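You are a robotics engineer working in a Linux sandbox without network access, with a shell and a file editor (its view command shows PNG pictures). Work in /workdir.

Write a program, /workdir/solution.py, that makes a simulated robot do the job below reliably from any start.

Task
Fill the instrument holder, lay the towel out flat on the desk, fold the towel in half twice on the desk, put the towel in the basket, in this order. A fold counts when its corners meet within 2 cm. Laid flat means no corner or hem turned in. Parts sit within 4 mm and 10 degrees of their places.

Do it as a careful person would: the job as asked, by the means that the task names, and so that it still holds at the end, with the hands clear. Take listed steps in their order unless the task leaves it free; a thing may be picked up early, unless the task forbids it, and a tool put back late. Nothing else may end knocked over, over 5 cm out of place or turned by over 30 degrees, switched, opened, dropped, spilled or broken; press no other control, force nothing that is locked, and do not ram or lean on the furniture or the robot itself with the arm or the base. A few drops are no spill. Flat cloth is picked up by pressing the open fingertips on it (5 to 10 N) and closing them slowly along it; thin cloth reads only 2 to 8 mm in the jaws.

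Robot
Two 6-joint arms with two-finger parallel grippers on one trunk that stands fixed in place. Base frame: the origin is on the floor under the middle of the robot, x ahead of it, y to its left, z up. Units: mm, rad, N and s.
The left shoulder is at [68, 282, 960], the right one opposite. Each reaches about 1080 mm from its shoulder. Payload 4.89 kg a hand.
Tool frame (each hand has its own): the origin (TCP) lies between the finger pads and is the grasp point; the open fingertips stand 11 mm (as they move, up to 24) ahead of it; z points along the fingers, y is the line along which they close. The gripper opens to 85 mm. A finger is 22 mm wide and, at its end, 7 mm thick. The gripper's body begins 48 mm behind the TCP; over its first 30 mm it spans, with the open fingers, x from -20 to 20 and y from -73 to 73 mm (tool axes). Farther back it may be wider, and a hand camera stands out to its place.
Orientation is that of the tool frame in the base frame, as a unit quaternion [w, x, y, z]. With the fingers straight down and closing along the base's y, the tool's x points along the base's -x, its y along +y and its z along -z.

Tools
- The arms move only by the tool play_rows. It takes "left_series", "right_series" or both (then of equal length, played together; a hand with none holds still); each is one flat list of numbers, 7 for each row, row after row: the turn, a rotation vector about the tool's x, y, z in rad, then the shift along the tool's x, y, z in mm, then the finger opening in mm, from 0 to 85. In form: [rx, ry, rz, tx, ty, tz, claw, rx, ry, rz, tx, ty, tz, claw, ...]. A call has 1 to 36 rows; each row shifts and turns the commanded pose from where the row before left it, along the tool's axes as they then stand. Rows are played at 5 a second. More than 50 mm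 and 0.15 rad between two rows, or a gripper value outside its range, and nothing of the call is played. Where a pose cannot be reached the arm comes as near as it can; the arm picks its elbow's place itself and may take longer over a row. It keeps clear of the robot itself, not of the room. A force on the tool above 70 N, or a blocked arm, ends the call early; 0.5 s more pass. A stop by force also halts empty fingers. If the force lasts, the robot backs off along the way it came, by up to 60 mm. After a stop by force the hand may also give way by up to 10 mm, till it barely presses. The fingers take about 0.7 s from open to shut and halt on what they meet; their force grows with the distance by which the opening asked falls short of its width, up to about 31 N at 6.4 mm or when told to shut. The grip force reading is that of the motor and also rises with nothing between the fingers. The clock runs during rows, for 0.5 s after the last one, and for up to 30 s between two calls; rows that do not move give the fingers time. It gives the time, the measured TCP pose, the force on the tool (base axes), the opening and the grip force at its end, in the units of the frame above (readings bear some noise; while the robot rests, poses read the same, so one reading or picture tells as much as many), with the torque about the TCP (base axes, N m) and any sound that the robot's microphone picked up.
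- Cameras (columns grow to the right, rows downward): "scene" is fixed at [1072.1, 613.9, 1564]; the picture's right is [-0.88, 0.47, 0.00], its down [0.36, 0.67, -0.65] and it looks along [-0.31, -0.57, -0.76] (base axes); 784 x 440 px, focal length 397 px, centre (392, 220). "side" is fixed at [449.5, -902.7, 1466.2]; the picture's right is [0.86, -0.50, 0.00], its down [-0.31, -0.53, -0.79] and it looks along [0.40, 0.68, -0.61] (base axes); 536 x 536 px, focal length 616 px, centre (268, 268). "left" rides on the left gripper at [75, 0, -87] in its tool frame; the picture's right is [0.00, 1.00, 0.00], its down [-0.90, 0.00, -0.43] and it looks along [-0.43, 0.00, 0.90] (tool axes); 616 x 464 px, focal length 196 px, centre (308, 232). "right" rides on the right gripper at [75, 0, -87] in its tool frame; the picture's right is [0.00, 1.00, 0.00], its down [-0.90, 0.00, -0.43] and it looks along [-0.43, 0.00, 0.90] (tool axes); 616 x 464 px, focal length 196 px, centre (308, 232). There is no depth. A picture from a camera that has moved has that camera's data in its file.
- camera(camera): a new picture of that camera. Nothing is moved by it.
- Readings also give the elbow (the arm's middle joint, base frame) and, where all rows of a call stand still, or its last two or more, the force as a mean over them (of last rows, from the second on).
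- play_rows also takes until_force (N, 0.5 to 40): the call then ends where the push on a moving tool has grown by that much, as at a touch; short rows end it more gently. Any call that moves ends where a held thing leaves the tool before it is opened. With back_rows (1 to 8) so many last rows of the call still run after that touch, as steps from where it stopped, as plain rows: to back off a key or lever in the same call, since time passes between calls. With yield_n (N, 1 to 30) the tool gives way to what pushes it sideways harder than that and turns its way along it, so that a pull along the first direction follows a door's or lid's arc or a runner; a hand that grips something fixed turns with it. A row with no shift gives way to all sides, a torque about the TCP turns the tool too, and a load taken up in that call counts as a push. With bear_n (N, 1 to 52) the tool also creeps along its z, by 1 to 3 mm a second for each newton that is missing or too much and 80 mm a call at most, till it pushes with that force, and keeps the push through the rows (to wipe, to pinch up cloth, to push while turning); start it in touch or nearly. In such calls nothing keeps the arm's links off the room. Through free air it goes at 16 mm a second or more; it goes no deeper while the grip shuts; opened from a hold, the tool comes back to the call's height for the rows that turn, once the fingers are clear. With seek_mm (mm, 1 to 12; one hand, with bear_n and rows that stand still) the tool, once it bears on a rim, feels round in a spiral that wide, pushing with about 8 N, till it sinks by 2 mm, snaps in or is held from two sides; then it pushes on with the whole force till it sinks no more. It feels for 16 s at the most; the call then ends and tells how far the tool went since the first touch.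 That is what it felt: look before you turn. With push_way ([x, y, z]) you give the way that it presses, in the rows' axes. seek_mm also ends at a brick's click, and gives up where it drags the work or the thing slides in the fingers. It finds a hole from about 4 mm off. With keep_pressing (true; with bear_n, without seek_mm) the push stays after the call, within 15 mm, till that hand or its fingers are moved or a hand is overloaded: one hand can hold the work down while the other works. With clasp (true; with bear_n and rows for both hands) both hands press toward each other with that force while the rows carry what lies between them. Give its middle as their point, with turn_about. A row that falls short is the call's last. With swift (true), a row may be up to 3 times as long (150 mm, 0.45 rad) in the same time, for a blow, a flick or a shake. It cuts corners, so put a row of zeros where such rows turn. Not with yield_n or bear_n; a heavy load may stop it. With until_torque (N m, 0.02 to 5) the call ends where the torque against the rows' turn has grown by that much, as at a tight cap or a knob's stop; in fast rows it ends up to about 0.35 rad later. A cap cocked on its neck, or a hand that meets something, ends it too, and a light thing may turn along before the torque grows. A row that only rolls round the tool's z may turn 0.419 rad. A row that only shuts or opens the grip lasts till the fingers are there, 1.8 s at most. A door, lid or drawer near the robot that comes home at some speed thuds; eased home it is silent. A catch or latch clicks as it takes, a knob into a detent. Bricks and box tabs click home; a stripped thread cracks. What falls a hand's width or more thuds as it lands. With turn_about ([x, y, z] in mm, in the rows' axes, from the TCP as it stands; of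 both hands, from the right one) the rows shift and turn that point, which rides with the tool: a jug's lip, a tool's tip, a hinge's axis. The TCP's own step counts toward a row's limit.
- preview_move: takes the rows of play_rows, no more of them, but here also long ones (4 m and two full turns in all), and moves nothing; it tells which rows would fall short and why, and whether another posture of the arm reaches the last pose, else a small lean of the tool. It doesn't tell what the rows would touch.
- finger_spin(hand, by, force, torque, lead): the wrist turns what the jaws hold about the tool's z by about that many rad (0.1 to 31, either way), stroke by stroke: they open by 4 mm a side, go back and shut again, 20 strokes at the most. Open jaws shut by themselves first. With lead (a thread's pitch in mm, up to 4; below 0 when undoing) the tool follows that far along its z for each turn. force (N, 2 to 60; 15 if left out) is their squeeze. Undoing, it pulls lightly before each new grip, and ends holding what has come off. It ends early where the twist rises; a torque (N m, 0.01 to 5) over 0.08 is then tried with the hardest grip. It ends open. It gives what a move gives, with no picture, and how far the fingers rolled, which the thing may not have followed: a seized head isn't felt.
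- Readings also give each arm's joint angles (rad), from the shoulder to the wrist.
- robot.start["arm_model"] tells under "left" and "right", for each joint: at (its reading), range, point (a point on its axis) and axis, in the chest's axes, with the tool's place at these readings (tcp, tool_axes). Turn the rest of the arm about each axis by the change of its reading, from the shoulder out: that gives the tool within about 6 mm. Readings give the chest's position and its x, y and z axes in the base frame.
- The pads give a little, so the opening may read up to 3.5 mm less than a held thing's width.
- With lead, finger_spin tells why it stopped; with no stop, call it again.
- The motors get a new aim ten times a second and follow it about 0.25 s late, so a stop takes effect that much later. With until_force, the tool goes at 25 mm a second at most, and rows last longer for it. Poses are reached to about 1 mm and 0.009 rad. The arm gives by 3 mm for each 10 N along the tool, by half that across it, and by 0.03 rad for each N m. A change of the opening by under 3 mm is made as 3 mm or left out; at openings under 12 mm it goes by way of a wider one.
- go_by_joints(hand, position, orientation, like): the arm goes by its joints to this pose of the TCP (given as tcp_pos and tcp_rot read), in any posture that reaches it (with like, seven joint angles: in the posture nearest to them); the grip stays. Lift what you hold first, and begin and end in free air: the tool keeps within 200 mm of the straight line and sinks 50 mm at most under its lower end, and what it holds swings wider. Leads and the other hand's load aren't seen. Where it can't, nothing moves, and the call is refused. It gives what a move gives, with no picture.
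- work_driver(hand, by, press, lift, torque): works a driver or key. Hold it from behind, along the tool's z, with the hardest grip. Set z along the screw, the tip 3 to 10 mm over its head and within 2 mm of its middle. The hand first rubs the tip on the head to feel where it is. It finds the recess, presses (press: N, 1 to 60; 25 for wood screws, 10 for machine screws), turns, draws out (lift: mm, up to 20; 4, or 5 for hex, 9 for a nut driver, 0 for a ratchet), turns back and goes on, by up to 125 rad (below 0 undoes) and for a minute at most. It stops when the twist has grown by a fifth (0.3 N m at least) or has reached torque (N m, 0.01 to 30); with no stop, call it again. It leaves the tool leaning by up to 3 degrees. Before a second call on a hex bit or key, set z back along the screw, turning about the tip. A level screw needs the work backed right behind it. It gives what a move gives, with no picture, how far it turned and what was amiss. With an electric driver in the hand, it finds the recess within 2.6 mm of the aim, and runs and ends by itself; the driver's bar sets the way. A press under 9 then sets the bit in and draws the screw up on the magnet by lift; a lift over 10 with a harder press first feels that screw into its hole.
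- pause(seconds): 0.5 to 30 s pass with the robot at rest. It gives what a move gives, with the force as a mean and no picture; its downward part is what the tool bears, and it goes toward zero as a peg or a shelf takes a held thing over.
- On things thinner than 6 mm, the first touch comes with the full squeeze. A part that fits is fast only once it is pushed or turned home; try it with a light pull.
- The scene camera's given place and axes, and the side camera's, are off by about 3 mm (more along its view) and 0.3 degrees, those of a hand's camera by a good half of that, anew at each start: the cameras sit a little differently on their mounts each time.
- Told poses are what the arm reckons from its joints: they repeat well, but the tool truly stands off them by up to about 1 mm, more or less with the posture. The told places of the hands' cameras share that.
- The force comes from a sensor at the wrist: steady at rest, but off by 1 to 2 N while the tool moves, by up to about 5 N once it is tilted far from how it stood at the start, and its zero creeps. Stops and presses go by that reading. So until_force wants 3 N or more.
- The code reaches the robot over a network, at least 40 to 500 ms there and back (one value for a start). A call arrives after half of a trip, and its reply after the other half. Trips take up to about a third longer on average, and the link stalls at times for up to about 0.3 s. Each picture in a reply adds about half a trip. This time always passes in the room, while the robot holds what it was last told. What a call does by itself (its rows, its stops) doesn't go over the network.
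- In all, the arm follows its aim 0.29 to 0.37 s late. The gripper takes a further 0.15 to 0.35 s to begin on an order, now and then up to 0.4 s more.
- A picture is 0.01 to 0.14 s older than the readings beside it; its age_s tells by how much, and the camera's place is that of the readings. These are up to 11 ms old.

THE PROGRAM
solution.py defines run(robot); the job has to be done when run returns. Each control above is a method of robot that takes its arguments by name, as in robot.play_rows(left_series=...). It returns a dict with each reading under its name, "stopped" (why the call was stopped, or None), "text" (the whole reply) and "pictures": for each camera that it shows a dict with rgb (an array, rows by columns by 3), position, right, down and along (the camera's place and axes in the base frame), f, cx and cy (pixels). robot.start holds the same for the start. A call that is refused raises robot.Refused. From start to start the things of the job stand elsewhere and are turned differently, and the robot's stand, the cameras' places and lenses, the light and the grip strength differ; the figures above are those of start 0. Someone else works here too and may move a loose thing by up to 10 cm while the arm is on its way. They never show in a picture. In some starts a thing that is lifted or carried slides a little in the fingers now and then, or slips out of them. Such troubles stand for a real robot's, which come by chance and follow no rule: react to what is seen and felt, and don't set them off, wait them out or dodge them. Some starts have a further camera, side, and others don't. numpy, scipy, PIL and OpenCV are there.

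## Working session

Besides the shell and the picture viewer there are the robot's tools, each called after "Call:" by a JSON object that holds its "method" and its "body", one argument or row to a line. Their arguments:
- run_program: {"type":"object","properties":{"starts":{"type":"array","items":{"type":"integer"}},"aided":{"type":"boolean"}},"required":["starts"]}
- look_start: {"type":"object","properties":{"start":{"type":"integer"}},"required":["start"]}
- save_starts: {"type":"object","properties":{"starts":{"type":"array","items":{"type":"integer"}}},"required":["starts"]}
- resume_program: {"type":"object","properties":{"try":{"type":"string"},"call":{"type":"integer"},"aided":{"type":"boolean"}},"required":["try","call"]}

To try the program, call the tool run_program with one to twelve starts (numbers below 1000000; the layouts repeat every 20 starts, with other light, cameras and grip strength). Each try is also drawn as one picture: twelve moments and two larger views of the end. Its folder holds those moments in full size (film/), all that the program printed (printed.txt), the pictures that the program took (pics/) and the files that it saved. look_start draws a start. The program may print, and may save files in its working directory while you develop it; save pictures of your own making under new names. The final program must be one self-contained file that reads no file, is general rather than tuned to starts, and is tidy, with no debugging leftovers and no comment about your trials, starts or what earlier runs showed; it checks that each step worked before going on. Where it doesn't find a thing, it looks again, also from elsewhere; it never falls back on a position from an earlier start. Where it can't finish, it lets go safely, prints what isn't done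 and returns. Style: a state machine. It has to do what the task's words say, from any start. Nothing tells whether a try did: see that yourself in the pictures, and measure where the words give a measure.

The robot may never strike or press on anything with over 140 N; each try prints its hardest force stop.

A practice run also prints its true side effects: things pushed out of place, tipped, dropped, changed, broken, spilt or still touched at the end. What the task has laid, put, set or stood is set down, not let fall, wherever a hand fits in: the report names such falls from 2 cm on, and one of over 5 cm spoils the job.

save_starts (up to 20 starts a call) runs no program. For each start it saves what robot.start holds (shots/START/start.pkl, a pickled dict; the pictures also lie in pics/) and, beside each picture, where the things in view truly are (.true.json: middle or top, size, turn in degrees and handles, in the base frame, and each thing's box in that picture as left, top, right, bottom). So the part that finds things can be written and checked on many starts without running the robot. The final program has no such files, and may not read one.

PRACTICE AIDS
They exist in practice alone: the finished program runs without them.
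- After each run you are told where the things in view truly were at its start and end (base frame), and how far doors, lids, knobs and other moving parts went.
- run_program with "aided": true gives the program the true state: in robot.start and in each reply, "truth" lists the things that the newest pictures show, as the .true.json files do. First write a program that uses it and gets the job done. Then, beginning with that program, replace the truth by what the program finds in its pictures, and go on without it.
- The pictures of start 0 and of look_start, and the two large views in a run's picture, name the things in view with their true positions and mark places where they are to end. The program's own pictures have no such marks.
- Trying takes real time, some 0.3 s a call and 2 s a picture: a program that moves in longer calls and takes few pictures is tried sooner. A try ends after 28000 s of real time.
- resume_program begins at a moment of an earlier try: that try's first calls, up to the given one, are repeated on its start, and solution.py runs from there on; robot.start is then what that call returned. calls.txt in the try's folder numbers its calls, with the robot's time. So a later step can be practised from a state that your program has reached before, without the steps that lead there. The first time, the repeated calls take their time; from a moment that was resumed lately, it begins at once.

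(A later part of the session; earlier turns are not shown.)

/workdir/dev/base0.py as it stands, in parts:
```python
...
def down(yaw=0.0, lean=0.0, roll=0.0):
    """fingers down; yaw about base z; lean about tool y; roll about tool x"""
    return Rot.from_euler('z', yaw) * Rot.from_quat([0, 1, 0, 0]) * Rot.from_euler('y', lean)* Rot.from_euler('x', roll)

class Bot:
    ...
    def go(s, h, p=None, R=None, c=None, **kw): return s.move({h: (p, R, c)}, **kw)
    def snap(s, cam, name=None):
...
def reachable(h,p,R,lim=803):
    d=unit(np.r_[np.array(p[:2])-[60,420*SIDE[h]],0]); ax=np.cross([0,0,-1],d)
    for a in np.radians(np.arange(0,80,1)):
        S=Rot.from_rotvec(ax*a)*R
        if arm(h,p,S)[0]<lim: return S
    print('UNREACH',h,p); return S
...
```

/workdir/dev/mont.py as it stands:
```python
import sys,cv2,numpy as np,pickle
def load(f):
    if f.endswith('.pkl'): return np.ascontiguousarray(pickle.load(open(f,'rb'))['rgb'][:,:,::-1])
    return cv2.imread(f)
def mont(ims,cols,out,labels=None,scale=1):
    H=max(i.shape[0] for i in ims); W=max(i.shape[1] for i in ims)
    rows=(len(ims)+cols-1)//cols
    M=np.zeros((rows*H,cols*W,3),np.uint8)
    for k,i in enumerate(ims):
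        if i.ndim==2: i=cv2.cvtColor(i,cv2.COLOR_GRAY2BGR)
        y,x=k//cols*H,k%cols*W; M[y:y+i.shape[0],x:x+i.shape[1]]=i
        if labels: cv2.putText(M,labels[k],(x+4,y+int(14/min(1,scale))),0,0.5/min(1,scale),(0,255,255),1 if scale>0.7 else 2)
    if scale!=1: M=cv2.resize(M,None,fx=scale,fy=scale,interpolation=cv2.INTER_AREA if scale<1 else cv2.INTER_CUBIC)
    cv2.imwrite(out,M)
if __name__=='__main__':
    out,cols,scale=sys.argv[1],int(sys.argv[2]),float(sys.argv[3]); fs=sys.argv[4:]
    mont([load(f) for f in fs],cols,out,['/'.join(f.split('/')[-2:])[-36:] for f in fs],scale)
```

View /workdir/v/a.png

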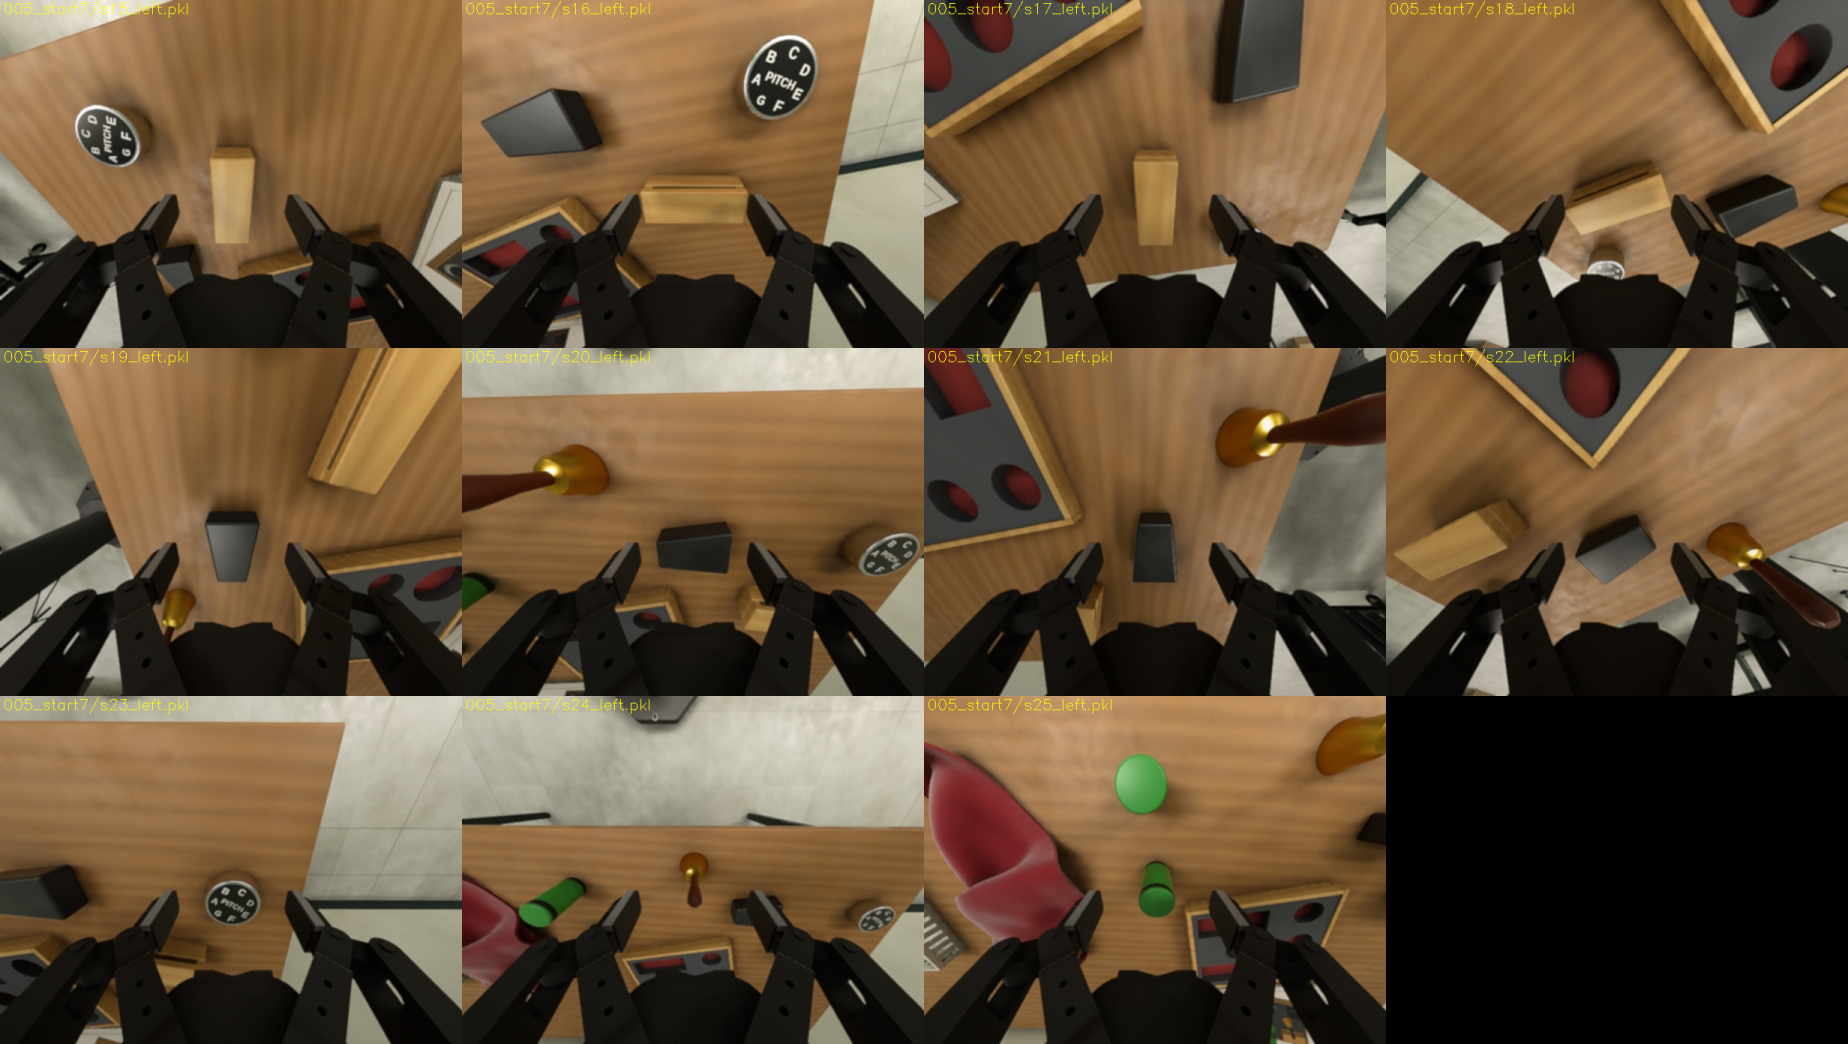

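View /workdir/v/b.png

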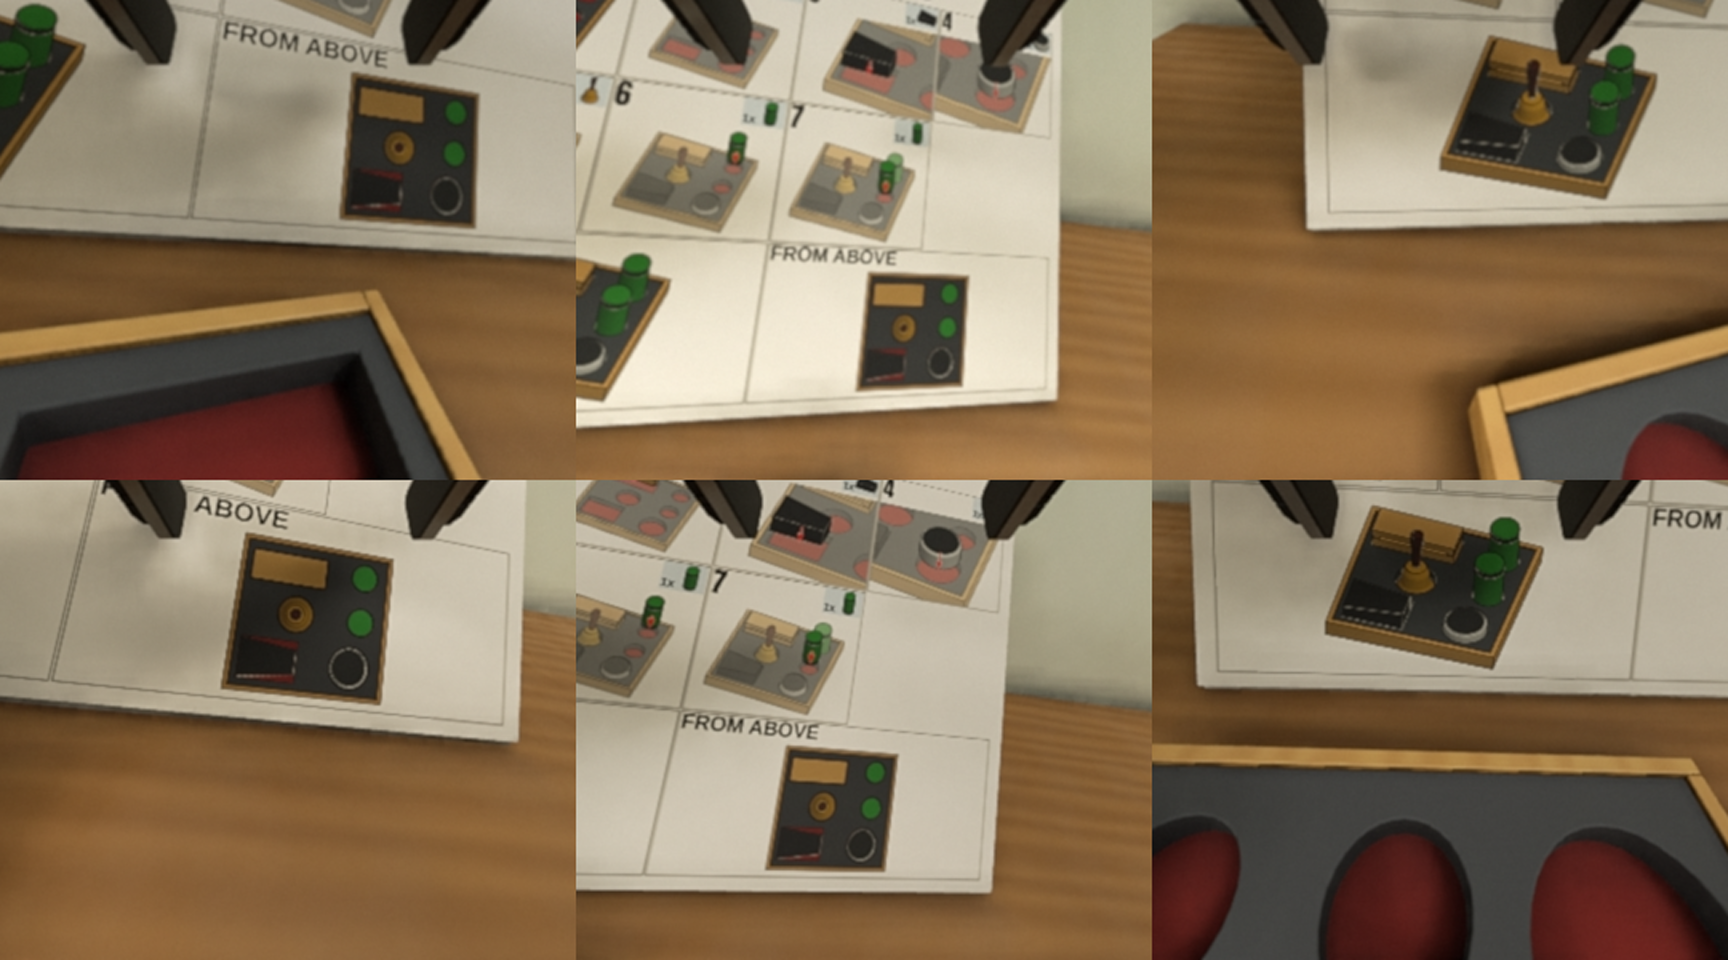

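```bash
cd /workdir && cat > dev/geo.py <<'EOF'
import sys; sys.path.insert(0,'/workdir/dev')
from mont import *
import glob,json
def P(f): return pickle.load(open(f,'rb'))
def proj(p,X):
    d=X-p['position']; z=d@p['along']
    return np.stack([p['cx']-.5+p['f']*(d@p['right'])/z,p['cy']-.5+p['f']*(d@p['down'])/z],-1)
def rect(p,c,yaw,z,half,res):
    g=np.arange(-half,half+1e-6,res); U,V=np.meshgrid(g,-g)
    X=np.stack([c[0]+np.cos(yaw)*U-np.sin(yaw)*V,c[1]+np.sin(yaw)*U+np.cos(yaw)*V,np.full_like(U,z)],-1)
    uv=proj(p,X).astype(np.float32)
    return cv2.remap(np.ascontiguousarray(p['rgb'][:,:,::-1]),uv[...,0],uv[...,1],cv2.INTER_CUBIC)
EOF
python3 - <<'EOF'
import sys; sys.path.insert(0,'dev')
from geo import *
ims=[]
for s in (7,10):
  for f in sorted(glob.glob(f'runs/005_start{s}/s0[1-3]*.pkl')):
    p=P(f); t=[t for t in p['truth'] if t['name']=='instrument holder'][0]
    im=rect(p,t['centre'],np.radians(t['yaw']),761,120,0.4)
    for k in range(0,601,50):
        for j in range(0,601,50): cv2.circle(im,(k,j),1,(0,255,0),-1)
    ims.append(im)
mont(ims,3,'v/a.png')
EOF
```

```text
(no output)
```

View /workdir/v/a.png

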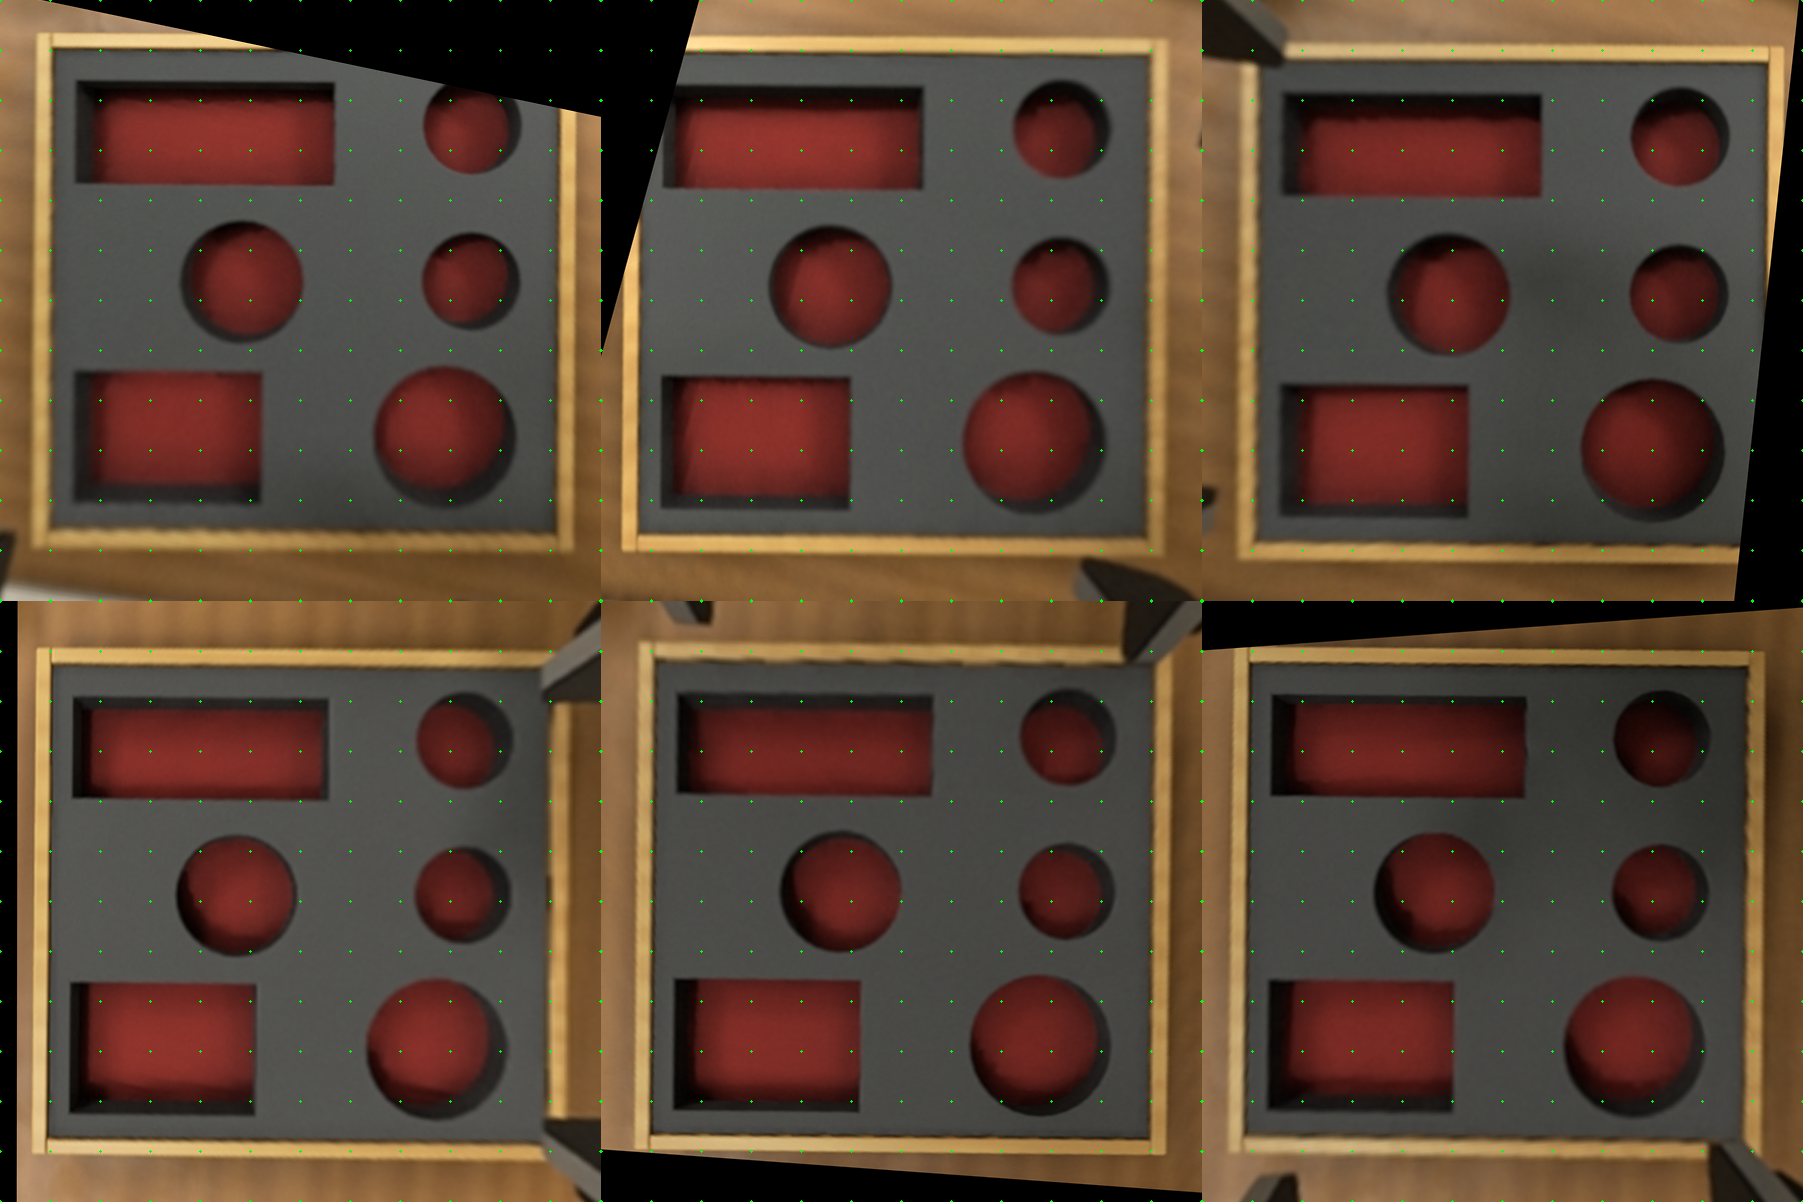

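```bash
cd /workdir && cat dev/base0.py > solution.py; cat >> solution.py <<'EOF'

def run(robot):
    b = Bot(robot)
    L=robot.start['truth']; T={t['name']:t for t in L}
    H=np.array(T['instrument holder']['centre'])
    b.go('right',[550,-500,1000])
    for y in (420,200,-20):
        p=[800,y,1000]; b.go('left',p,reachable('left',p,down(0)),still=1); b.snap('left')
    for dx,dy,z,yaw in ((20,0,900,0),(0,40,880,1.5),(0,-40,880,-1.5),(-60,-20,890,-2.7)):
        p=np.r_[H[:2]+[dx,dy],z]
        b.go('left',np.r_[p[:2],900],reachable('left',p,down(0 if yaw>-2 else -2),780))
        b.go('left',p,reachable('left',p,down(yaw)),still=1); b.snap('left')
    b.go('left',[800,200,950],down(0,-0.2))
    for n in ('tone block','cowbell','pitch pipe','hand bell','tube shaker'):
        c=np.array(T[n]['centre']); a=np.radians(T[n]['yaw'])+(np.pi/2 if n=='cowbell' else 0)
        yaw=(a+np.pi/2)%np.pi-np.pi/2
        p=np.r_[c[:2],870]
        b.go('left',p,reachable('left',p,down(yaw)),still=1); b.snap('left')
    for w in (60,40,20,0):
        b.go('left',[500,400,950],down(0,0),w,still=5); b.snap('left')
EOF
```

```text
(no output)
```

Call:
{"method": "run_program", "body": {
  "starts": [0,1,2,3,5,8,9,11,13,14,17,19],
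  "aided": true
}}

```text
start 0: the program ran to its end; ended at 64 s after 38 calls; force stops 0; side effects: none; picture: runs/006_start0/film.png
truly, at the start (base frame, mm): instrument holder middle [930.0, 225.0, 751.0], turned 172.0 degrees; tone block middle [628.0, 214.0, 758.0], turned -99.0 degrees; cowbell middle [707.0, 308.0, 755.0], turned -95.0 degrees; pitch pipe middle [725.0, 195.0, 752.0], turned 58.0 degrees; hand bell middle [730.0, 91.0, 786.0], turned 91.0 degrees; tube shaker middle [863.0, 63.0, 775.0], turned 53.0 degrees; tube shaker middle [701.0, -33.0, 775.0], turned -143.0 degrees; towel middle [820.0, -117.0, 762.0], its own corners [[878.0, -129.0, 743.0], [927.0, -27.0, 747.0], [822.0, -31.0, 746.0], [679.0, -220.0, 743.0]], 23% lying open; desk top [940.0, -100.0, 740.0], turned -90.0 degrees; basket top [790.0, -470.0, 744.0], turned -90.0 degrees; basket middle [790.0, -470.0, 760.0], turned -90.0 degrees
truly, at the end (base frame, mm): instrument holder middle [930.0, 225.0, 751.0], turned 172.0 degrees; tone block middle [628.0, 214.0, 758.0], turned -99.0 degrees; cowbell middle [707.0, 308.0, 755.0], turned -95.0 degrees; pitch pipe middle [725.0, 195.0, 752.0], turned 58.0 degrees; hand bell middle [730.0, 91.0, 786.0], turned 91.0 degrees; tube shaker middle [863.0, 63.0, 775.0], turned 53.0 degrees; tube shaker middle [701.0, -33.0, 775.0], turned -143.0 degrees; towel middle [820.0, -117.0, 762.0], its own corners [[878.0, -129.0, 743.0], [927.0, -27.0, 747.0], [822.0, -31.0, 746.0], [679.0, -220.0, 743.0]], 23% lying open; desk top [940.0, -100.0, 740.0], turned -90.0 degrees; basket top [790.0, -470.0, 744.0], turned -90.0 degrees; basket middle [790.0, -470.0, 760.0], turned -90.0 degrees

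start 1: the program ran to its end; ended at 63 s after 38 calls; force stops 0; side effects: none; picture: runs/006_start1/film.png
truly, at the start (base frame, mm): instrument holder middle [903.0, 259.0, 751.0], turned -82.0 degrees; tone block middle [662.0, 372.0, 758.0], turned -89.0 degrees; cowbell middle [740.0, 400.0, 755.0], turned 86.0 degrees; pitch pipe middle [710.0, 158.0, 752.0], turned -119.0 degrees; hand bell middle [786.0, -9.0, 786.0], turned 29.0 degrees; tube shaker middle [749.0, 314.0, 775.0], turned 97.0 degrees; tube shaker middle [624.0, 52.0, 775.0], turned -138.0 degrees; towel middle [778.0, -102.0, 763.0], its own corners [[838.0, -114.0, 743.0], [882.0, -15.0, 754.0], [761.0, -6.0, 762.0], [628.0, -220.0, 751.0]], 23% lying open; desk top [940.0, -100.0, 740.0], turned -90.0 degrees; basket top [790.0, -470.0, 744.0], turned -90.0 degrees
truly, at the end (base frame, mm): instrument holder middle [903.0, 259.0, 751.0], turned -82.0 degrees; tone block middle [662.0, 372.0, 758.0], turned -89.0 degrees; cowbell middle [740.0, 400.0, 755.0], turned 86.0 degrees; pitch pipe middle [710.0, 158.0, 752.0], turned -119.0 degrees; hand bell middle [786.0, -9.0, 786.0], turned 29.0 degrees; tube shaker middle [749.0, 314.0, 775.0], turned 97.0 degrees; tube shaker middle [624.0, 52.0, 775.0], turned -138.0 degrees; towel middle [778.0, -102.0, 763.0], its own corners [[838.0, -114.0, 743.0], [882.0, -15.0, 754.0], [761.0, -6.0, 762.0], [628.0, -220.0, 751.0]], 23% lying open; desk top [940.0, -100.0, 740.0], turned -90.0 degrees; basket top [790.0, -470.0, 744.0], turned -90.0 degrees; basket middle [790.0, -470.0, 760.0], turned -90.0 degrees

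start 2: the program ran to its end; ended at 56 s after 38 calls; force stops 0; side effects: none; picture: runs/006_start2/film.png
truly, at the start (base frame, mm): instrument holder middle [890.0, 189.0, 751.0], turned -85.0 degrees; tone block middle [706.0, 405.0, 758.0], turned 106.0 degrees; cowbell middle [736.0, 293.0, 755.0], turned -86.0 degrees; pitch pipe middle [707.0, 209.0, 752.0], turned -89.0 degrees; hand bell middle [672.0, 117.0, 786.0], turned -66.0 degrees; tube shaker middle [643.0, -18.0, 775.0], turned 133.0 degrees; tube shaker middle [639.0, 188.0, 775.0], turned -72.0 degrees; towel middle [822.0, -140.0, 763.0], its own corners [[884.0, -140.0, 743.0], [906.0, -32.0, 747.0], [804.0, -53.0, 747.0], [694.0, -279.0, 747.0]], 24% lying open; desk top [940.0, -100.0, 740.0], turned -90.0 degrees; basket top [790.0, -470.0, 744.0], turned -90.0 degrees; basket middle [790.0, -470.0, 760.0], turned -90.0 degrees
truly, at the end (base frame, mm): instrument holder middle [890.0, 189.0, 751.0], turned -85.0 degrees; tone block middle [706.0, 405.0, 758.0], turned 106.0 degrees; cowbell middle [736.0, 293.0, 755.0], turned -86.0 degrees; pitch pipe middle [707.0, 209.0, 752.0], turned -89.0 degrees; hand bell middle [672.0, 117.0, 786.0], turned -66.0 degrees; tube shaker middle [643.0, -18.0, 775.0], turned 133.0 degrees; tube shaker middle [639.0, 188.0, 775.0], turned -72.0 degrees; towel middle [822.0, -140.0, 763.0], its own corners [[884.0, -140.0, 743.0], [906.0, -32.0, 747.0], [804.0, -53.0, 747.0], [694.0, -279.0, 747.0]], 24% lying open; desk top [940.0, -100.0, 740.0], turned -90.0 degrees; basket top [790.0, -470.0, 744.0], turned -90.0 degrees; basket middle [790.0, -470.0, 760.0], turned -90.0 degrees

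start 3: the program ran to its end; ended at 56 s after 38 calls; force stops 0; side effects: none; picture: runs/006_start3/film.png
truly, at the start (base frame, mm): instrument holder middle [925.0, 287.0, 751.0], turned -86.0 degrees; tone block middle [659.0, 267.0, 758.0], turned -108.0 degrees; cowbell middle [753.0, 386.0, 755.0], turned 134.0 degrees; pitch pipe middle [862.0, 100.0, 752.0], turned 142.0 degrees; hand bell middle [643.0, -83.0, 786.0], turned 28.0 degrees; tube shaker middle [661.0, 166.0, 775.0], turned 170.0 degrees; tube shaker middle [649.0, 77.0, 775.0], turned -165.0 degrees; towel middle [803.0, -158.0, 762.0], its own corners [[861.0, -176.0, 743.0], [916.0, -77.0, 749.0], [807.0, -72.0, 748.0], [652.0, -269.0, 755.0]], 23% lying open; desk top [940.0, -100.0, 740.0], turned -90.0 degrees; basket top [790.0, -470.0, 744.0], turned -90.0 degrees; basket middle [790.0, -470.0, 760.0], turned -90.0 degrees
truly, at the end (base frame, mm): instrument holder middle [925.0, 287.0, 751.0], turned -86.0 degrees; tone block middle [659.0, 267.0, 758.0], turned -108.0 degrees; cowbell middle [753.0, 386.0, 755.0], turned 134.0 degrees; pitch pipe middle [862.0, 100.0, 752.0], turned 142.0 degrees; hand bell middle [643.0, -83.0, 786.0], turned 28.0 degrees; tube shaker middle [661.0, 166.0, 775.0], turned 170.0 degrees; tube shaker middle [649.0, 77.0, 775.0], turned -165.0 degrees; towel middle [803.0, -158.0, 762.0], its own corners [[861.0, -176.0, 743.0], [916.0, -77.0, 749.0], [807.0, -72.0, 748.0], [652.0, -269.0, 755.0]], 23% lying open; desk top [940.0, -100.0, 740.0], turned -90.0 degrees; basket top [790.0, -470.0, 744.0], turned -90.0 degrees; basket middle [790.0, -470.0, 760.0], turned -90.0 degrees

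start 5: the program ran to its end; ended at 60 s after 38 calls; force stops 0; side effects: none; picture: runs/006_start5/film.png
truly, at the start (base frame, mm): instrument holder middle [911.0, 122.0, 751.0], turned -168.0 degrees; tone block middle [703.0, 413.0, 758.0], turned -99.0 degrees; cowbell middle [912.0, 375.0, 755.0], turned -4.0 degrees; pitch pipe middle [709.0, 20.0, 752.0], turned 80.0 degrees; hand bell middle [973.0, 298.0, 786.0], turned 164.0 degrees; tube shaker middle [662.0, 182.0, 775.0], turned 10.0 degrees; tube shaker middle [728.0, 156.0, 775.0], turned 31.0 degrees; towel middle [796.0, -204.0, 763.0], its own corners [[859.0, -195.0, 743.0], [865.0, -86.0, 748.0], [770.0, -117.0, 748.0], [682.0, -358.0, 748.0]], 24% lying open; desk top [940.0, -100.0, 740.0], turned -90.0 degrees; basket top [790.0, -470.0, 744.0], turned -90.0 degrees; basket middle [790.0, -470.0, 760.0], turned -90.0 degrees
truly, at the end (base frame, mm): instrument holder middle [911.0, 122.0, 751.0], turned -168.0 degrees; tone block middle [703.0, 413.0, 758.0], turned -99.0 degrees; cowbell middle [912.0, 375.0, 755.0], turned -4.0 degrees; pitch pipe middle [709.0, 20.0, 752.0], turned 80.0 degrees; hand bell middle [973.0, 298.0, 786.0], turned 164.0 degrees; tube shaker middle [662.0, 182.0, 775.0], turned 10.0 degrees; tube shaker middle [728.0, 156.0, 775.0], turned 31.0 degrees; towel middle [796.0, -204.0, 763.0], its own corners [[859.0, -195.0, 743.0], [865.0, -86.0, 748.0], [770.0, -117.0, 748.0], [682.0, -358.0, 748.0]], 24% lying open; desk top [940.0, -100.0, 740.0], turned -90.0 degrees; basket top [790.0, -470.0, 744.0], turned -90.0 degrees; basket middle [790.0, -470.0, 760.0], turned -90.0 degrees

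start 8: the program ran to its end; ended at 55 s after 38 calls; force stops 0; side effects: none; picture: runs/006_start8/film.png
truly, at the start (base frame, mm): instrument holder middle [918.0, 191.0, 751.0], turned 110.0 degrees; tone block middle [644.0, 302.0, 758.0], turned 86.0 degrees; cowbell middle [817.0, 432.0, 755.0], turned -76.0 degrees; pitch pipe middle [711.0, 159.0, 752.0], turned 148.0 degrees; hand bell middle [695.0, -45.0, 786.0], turned -36.0 degrees; tube shaker middle [726.0, 286.0, 775.0], turned 65.0 degrees; tube shaker middle [721.0, 61.0, 775.0], turned -135.0 degrees; towel middle [833.0, -146.0, 764.0], its own corners [[897.0, -139.0, 743.0], [902.0, -29.0, 748.0], [796.0, -63.0, 743.0], [720.0, -301.0, 748.0]], 24% lying open; desk top [940.0, -100.0, 740.0], turned -90.0 degrees; basket top [790.0, -470.0, 744.0], turned -90.0 degrees; basket middle [790.0, -470.0, 760.0], turned -90.0 degrees
truly, at the end (base frame, mm): instrument holder middle [918.0, 191.0, 751.0], turned 110.0 degrees; tone block middle [644.0, 302.0, 758.0], turned 86.0 degrees; cowbell middle [817.0, 432.0, 755.0], turned -76.0 degrees; pitch pipe middle [711.0, 159.0, 752.0], turned 148.0 degrees; hand bell middle [695.0, -45.0, 786.0], turned -36.0 degrees; tube shaker middle [726.0, 286.0, 775.0], turned 65.0 degrees; tube shaker middle [721.0, 61.0, 775.0], turned -135.0 degrees; towel middle [833.0, -146.0, 764.0], its own corners [[897.0, -139.0, 743.0], [902.0, -29.0, 748.0], [796.0, -63.0, 743.0], [720.0, -301.0, 748.0]], 24% lying open; desk top [940.0, -100.0, 740.0], turned -90.0 degrees; basket top [790.0, -470.0, 744.0], turned -90.0 degrees; basket middle [790.0, -470.0, 760.0], turned -90.0 degrees

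start 9: the program ran to its end; ended at 68 s after 38 calls; force stops 0; side effects: none; picture: runs/006_start9/film.png
truly, at the start (base frame, mm): instrument holder middle [893.0, 347.0, 751.0], turned -87.0 degrees; tone block middle [674.0, 417.0, 758.0], turned -163.0 degrees; cowbell middle [738.0, 328.0, 755.0], turned -95.0 degrees; pitch pipe middle [656.0, 127.0, 752.0], turned -58.0 degrees; hand bell middle [763.0, 134.0, 786.0], turned -127.0 degrees; tube shaker middle [681.0, -30.0, 775.0], turned -99.0 degrees; tube shaker middle [934.0, 51.0, 775.0], turned 54.0 degrees; towel middle [867.0, -138.0, 764.0], its own corners [[922.0, -160.0, 743.0], [985.0, -66.0, 754.0], [875.0, -47.0, 747.0], [715.0, -222.0, 779.0]], 23% lying open; desk top [940.0, -100.0, 740.0], turned -90.0 degrees; basket top [790.0, -470.0, 744.0], turned -90.0 degrees; basket middle [790.0, -470.0, 760.0], turned -90.0 degrees
truly, at the end (base frame, mm): instrument holder middle [893.0, 347.0, 751.0], turned -87.0 degrees; tone block middle [674.0, 417.0, 758.0], turned -163.0 degrees; cowbell middle [738.0, 328.0, 755.0], turned -95.0 degrees; pitch pipe middle [656.0, 127.0, 752.0], turned -58.0 degrees; hand bell middle [763.0, 134.0, 786.0], turned -127.0 degrees; tube shaker middle [681.0, -30.0, 775.0], turned -99.0 degrees; tube shaker middle [934.0, 51.0, 775.0], turned 54.0 degrees; towel middle [867.0, -138.0, 764.0], its own corners [[922.0, -160.0, 743.0], [985.0, -66.0, 754.0], [875.0, -47.0, 747.0], [715.0, -222.0, 779.0]], 23% lying open; desk top [940.0, -100.0, 740.0], turned -90.0 degrees; basket top [790.0, -470.0, 744.0], turned -90.0 degrees; basket middle [790.0, -470.0, 760.0], turned -90.0 degrees

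start 11: the program ran to its end; ended at 55 s after 38 calls; force stops 0; side effects: none; picture: runs/006_start11/film.png
truly, at the start (base frame, mm): instrument holder middle [940.0, 231.0, 751.0], turned 2.0 degrees; tone block middle [644.0, 315.0, 758.0], turned -86.0 degrees; cowbell middle [713.0, 53.0, 755.0], turned 87.0 degrees; pitch pipe middle [700.0, 160.0, 752.0], turned 95.0 degrees; hand bell middle [906.0, 37.0, 786.0], turned -89.0 degrees; tube shaker middle [716.0, -41.0, 775.0], turned 178.0 degrees; tube shaker middle [717.0, 289.0, 775.0], turned -73.0 degrees; towel middle [789.0, -197.0, 764.0], its own corners [[845.0, -212.0, 743.0], [902.0, -115.0, 754.0], [779.0, -109.0, 753.0], [634.0, -289.0, 744.0]], 22% lying open; desk top [940.0, -100.0, 740.0], turned -90.0 degrees; basket top [790.0, -470.0, 744.0], turned -90.0 degrees; basket middle [790.0, -470.0, 760.0], turned -90.0 degrees
truly, at the end (base frame, mm): instrument holder middle [940.0, 231.0, 751.0], turned 2.0 degrees; tone block middle [644.0, 315.0, 758.0], turned -86.0 degrees; cowbell middle [713.0, 53.0, 755.0], turned 87.0 degrees; pitch pipe middle [700.0, 160.0, 752.0], turned 95.0 degrees; hand bell middle [906.0, 37.0, 786.0], turned -89.0 degrees; tube shaker middle [716.0, -41.0, 775.0], turned 178.0 degrees; tube shaker middle [717.0, 289.0, 775.0], turned -73.0 degrees; towel middle [789.0, -197.0, 764.0], its own corners [[845.0, -212.0, 743.0], [902.0, -115.0, 754.0], [779.0, -109.0, 753.0], [634.0, -289.0, 744.0]], 22% lying open; desk top [940.0, -100.0, 740.0], turned -90.0 degrees; basket top [790.0, -470.0, 744.0], turned -90.0 degrees; basket middle [790.0, -470.0, 760.0], turned -90.0 degrees

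start 13: the program ran to its end; ended at 71 s after 38 calls; force stops 0; side effects: none; picture: runs/006_start13/film.png
truly, at the start (base frame, mm): instrument holder middle [935.0, 297.0, 751.0], turned -12.0 degrees; tone block middle [642.0, 364.0, 758.0], turned -99.0 degrees; cowbell middle [892.0, 109.0, 755.0], turned 155.0 degrees; pitch pipe middle [747.0, 280.0, 752.0], turned 66.0 degrees; hand bell middle [741.0, 440.0, 786.0], turned 135.0 degrees; tube shaker middle [693.0, 191.0, 775.0], turned -44.0 degrees; tube shaker middle [706.0, -38.0, 775.0], turned -178.0 degrees; towel middle [766.0, -142.0, 764.0], its own corners [[816.0, -175.0, 743.0], [898.0, -100.0, 744.0], [800.0, -63.0, 755.0], [581.0, -183.0, 747.0]], 22% lying open; desk top [940.0, -100.0, 740.0], turned -90.0 degrees; basket top [790.0, -470.0, 744.0], turned -90.0 degrees; basket middle [790.0, -470.0, 760.0], turned -90.0 degrees
truly, at the end (base frame, mm): instrument holder middle [935.0, 297.0, 751.0], turned -12.0 degrees; tone block middle [642.0, 364.0, 758.0], turned -99.0 degrees; cowbell middle [892.0, 109.0, 755.0], turned 155.0 degrees; pitch pipe middle [747.0, 280.0, 752.0], turned 66.0 degrees; hand bell middle [741.0, 440.0, 786.0], turned 135.0 degrees; tube shaker middle [693.0, 191.0, 775.0], turned -44.0 degrees; tube shaker middle [706.0, -38.0, 775.0], turned -178.0 degrees; towel middle [766.0, -142.0, 764.0], its own corners [[816.0, -175.0, 743.0], [898.0, -100.0, 744.0], [800.0, -63.0, 755.0], [581.0, -183.0, 747.0]], 22% lying open; desk top [940.0, -100.0, 740.0], turned -90.0 degrees; basket top [790.0, -470.0, 744.0], turned -90.0 degrees; basket middle [790.0, -470.0, 760.0], turned -90.0 degrees

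start 14: the program ran to its end; ended at 76 s after 38 calls; force stops 0; side effects: none; picture: runs/006_start14/film.png
truly, at the start (base frame, mm): instrument holder middle [940.0, 255.0, 751.0], turned -85.0 degrees; tone block middle [664.0, 294.0, 758.0], turned -86.0 degrees; cowbell middle [805.0, 5.0, 755.0], turned 178.0 degrees; pitch pipe middle [703.0, 30.0, 752.0], turned 142.0 degrees; hand bell middle [773.0, 280.0, 786.0], turned -144.0 degrees; tube shaker middle [743.0, 142.0, 775.0], turned -130.0 degrees; tube shaker middle [660.0, 424.0, 775.0], turned -89.0 degrees; towel middle [789.0, -160.0, 763.0], its own corners [[851.0, -167.0, 743.0], [888.0, -63.0, 752.0], [783.0, -71.0, 747.0], [634.0, -275.0, 747.0]], 24% lying open; desk top [940.0, -100.0, 740.0], turned -90.0 degrees; basket top [790.0, -470.0, 744.0], turned -90.0 degrees; basket middle [790.0, -470.0, 760.0], turned -90.0 degrees
truly, at the end (base frame, mm): instrument holder middle [940.0, 255.0, 751.0], turned -85.0 degrees; tone block middle [664.0, 294.0, 758.0], turned -86.0 degrees; cowbell middle [805.0, 5.0, 755.0], turned 178.0 degrees; pitch pipe middle [703.0, 30.0, 752.0], turned 142.0 degrees; hand bell middle [773.0, 280.0, 786.0], turned -144.0 degrees; tube shaker middle [743.0, 142.0, 775.0], turned -130.0 degrees; tube shaker middle [660.0, 424.0, 775.0], turned -89.0 degrees; towel middle [789.0, -160.0, 763.0], its own corners [[851.0, -167.0, 743.0], [888.0, -63.0, 752.0], [783.0, -71.0, 747.0], [634.0, -275.0, 747.0]], 24% lying open; desk top [940.0, -100.0, 740.0], turned -90.0 degrees; basket top [790.0, -470.0, 744.0], turned -90.0 degrees; basket middle [790.0, -470.0, 760.0], turned -90.0 degrees

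start 17: the program ran to its end; ended at 54 s after 38 calls; force stops 0; side effects: none; picture: runs/006_start17/film.png
truly, at the start (base frame, mm): instrument holder middle [934.0, 212.0, 751.0], turned -95.0 degrees; tone block middle [684.0, 358.0, 758.0], turned -89.0 degrees; cowbell middle [765.0, 309.0, 755.0], turned -82.0 degrees; pitch pipe middle [724.0, 196.0, 752.0], turned -172.0 degrees; hand bell middle [770.0, 104.0, 786.0], turned -29.0 degrees; tube shaker middle [666.0, -24.0, 775.0], turned -15.0 degrees; tube shaker middle [876.0, 467.0, 775.0], turned 59.0 degrees; towel middle [765.0, -145.0, 764.0], its own corners [[827.0, -146.0, 743.0], [850.0, -37.0, 749.0], [748.0, -56.0, 747.0], [628.0, -278.0, 746.0]], 24% lying open; desk top [940.0, -100.0, 740.0], turned -90.0 degrees; basket top [790.0, -470.0, 744.0], turned -90.0 degrees
truly, at the end (base frame, mm): instrument holder middle [934.0, 212.0, 751.0], turned -95.0 degrees; tone block middle [684.0, 358.0, 758.0], turned -89.0 degrees; cowbell middle [765.0, 309.0, 755.0], turned -82.0 degrees; pitch pipe middle [724.0, 196.0, 752.0], turned -172.0 degrees; hand bell middle [770.0, 104.0, 786.0], turned -29.0 degrees; tube shaker middle [666.0, -24.0, 775.0], turned -15.0 degrees; tube shaker middle [876.0, 467.0, 775.0], turned 59.0 degrees; towel middle [765.0, -145.0, 764.0], its own corners [[827.0, -146.0, 743.0], [850.0, -37.0, 749.0], [748.0, -56.0, 747.0], [628.0, -278.0, 746.0]], 24% lying open; desk top [940.0, -100.0, 740.0], turned -90.0 degrees; basket top [790.0, -470.0, 744.0], turned -90.0 degrees; basket middle [790.0, -470.0, 760.0], turned -90.0 degrees

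start 19: the program ran to its end; ended at 67 s after 38 calls; force stops 0; side effects: none; picture: runs/006_start19/film.png
truly, at the start (base frame, mm): instrument holder middle [876.0, 218.0, 751.0], turned 87.0 degrees; tone block middle [701.0, 352.0, 758.0], turned 69.0 degrees; cowbell middle [729.0, -16.0, 755.0], turned 8.0 degrees; pitch pipe middle [676.0, 214.0, 752.0], turned -144.0 degrees; hand bell middle [710.0, 64.0, 786.0], turned 49.0 degrees; tube shaker middle [885.0, 440.0, 775.0], turned 63.0 degrees; tube shaker middle [896.0, 15.0, 775.0], turned 68.0 degrees; towel middle [831.0, -136.0, 763.0], its own corners [[889.0, -140.0, 743.0], [921.0, -31.0, 755.0], [811.0, -44.0, 746.0], [702.0, -276.0, 751.0]], 24% lying open; desk top [940.0, -100.0, 740.0], turned -90.0 degrees; basket top [790.0, -470.0, 744.0], turned -90.0 degrees; basket middle [790.0, -470.0, 760.0], turned -90.0 degrees
truly, at the end (base frame, mm): instrument holder middle [876.0, 218.0, 751.0], turned 87.0 degrees; tone block middle [701.0, 352.0, 758.0], turned 69.0 degrees; cowbell middle [729.0, -16.0, 755.0], turned 8.0 degrees; pitch pipe middle [676.0, 214.0, 752.0], turned -144.0 degrees; hand bell middle [710.0, 64.0, 786.0], turned 49.0 degrees; tube shaker middle [885.0, 440.0, 775.0], turned 63.0 degrees; tube shaker middle [896.0, 15.0, 775.0], turned 68.0 degrees; towel middle [831.0, -136.0, 763.0], its own corners [[889.0, -140.0, 743.0], [921.0, -31.0, 755.0], [811.0, -44.0, 746.0], [702.0, -276.0, 751.0]], 24% lying open; desk top [940.0, -100.0, 740.0], turned -90.0 degrees; basket top [790.0, -470.0, 744.0], turned -90.0 degrees; basket middle [790.0, -470.0, 760.0], turned -90.0 degrees
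```

```bash
cd /workdir; python3 dev/mont.py v/a.png 4 0.7 runs/006_*/s02*.pkl
```

```text
(no output)
```

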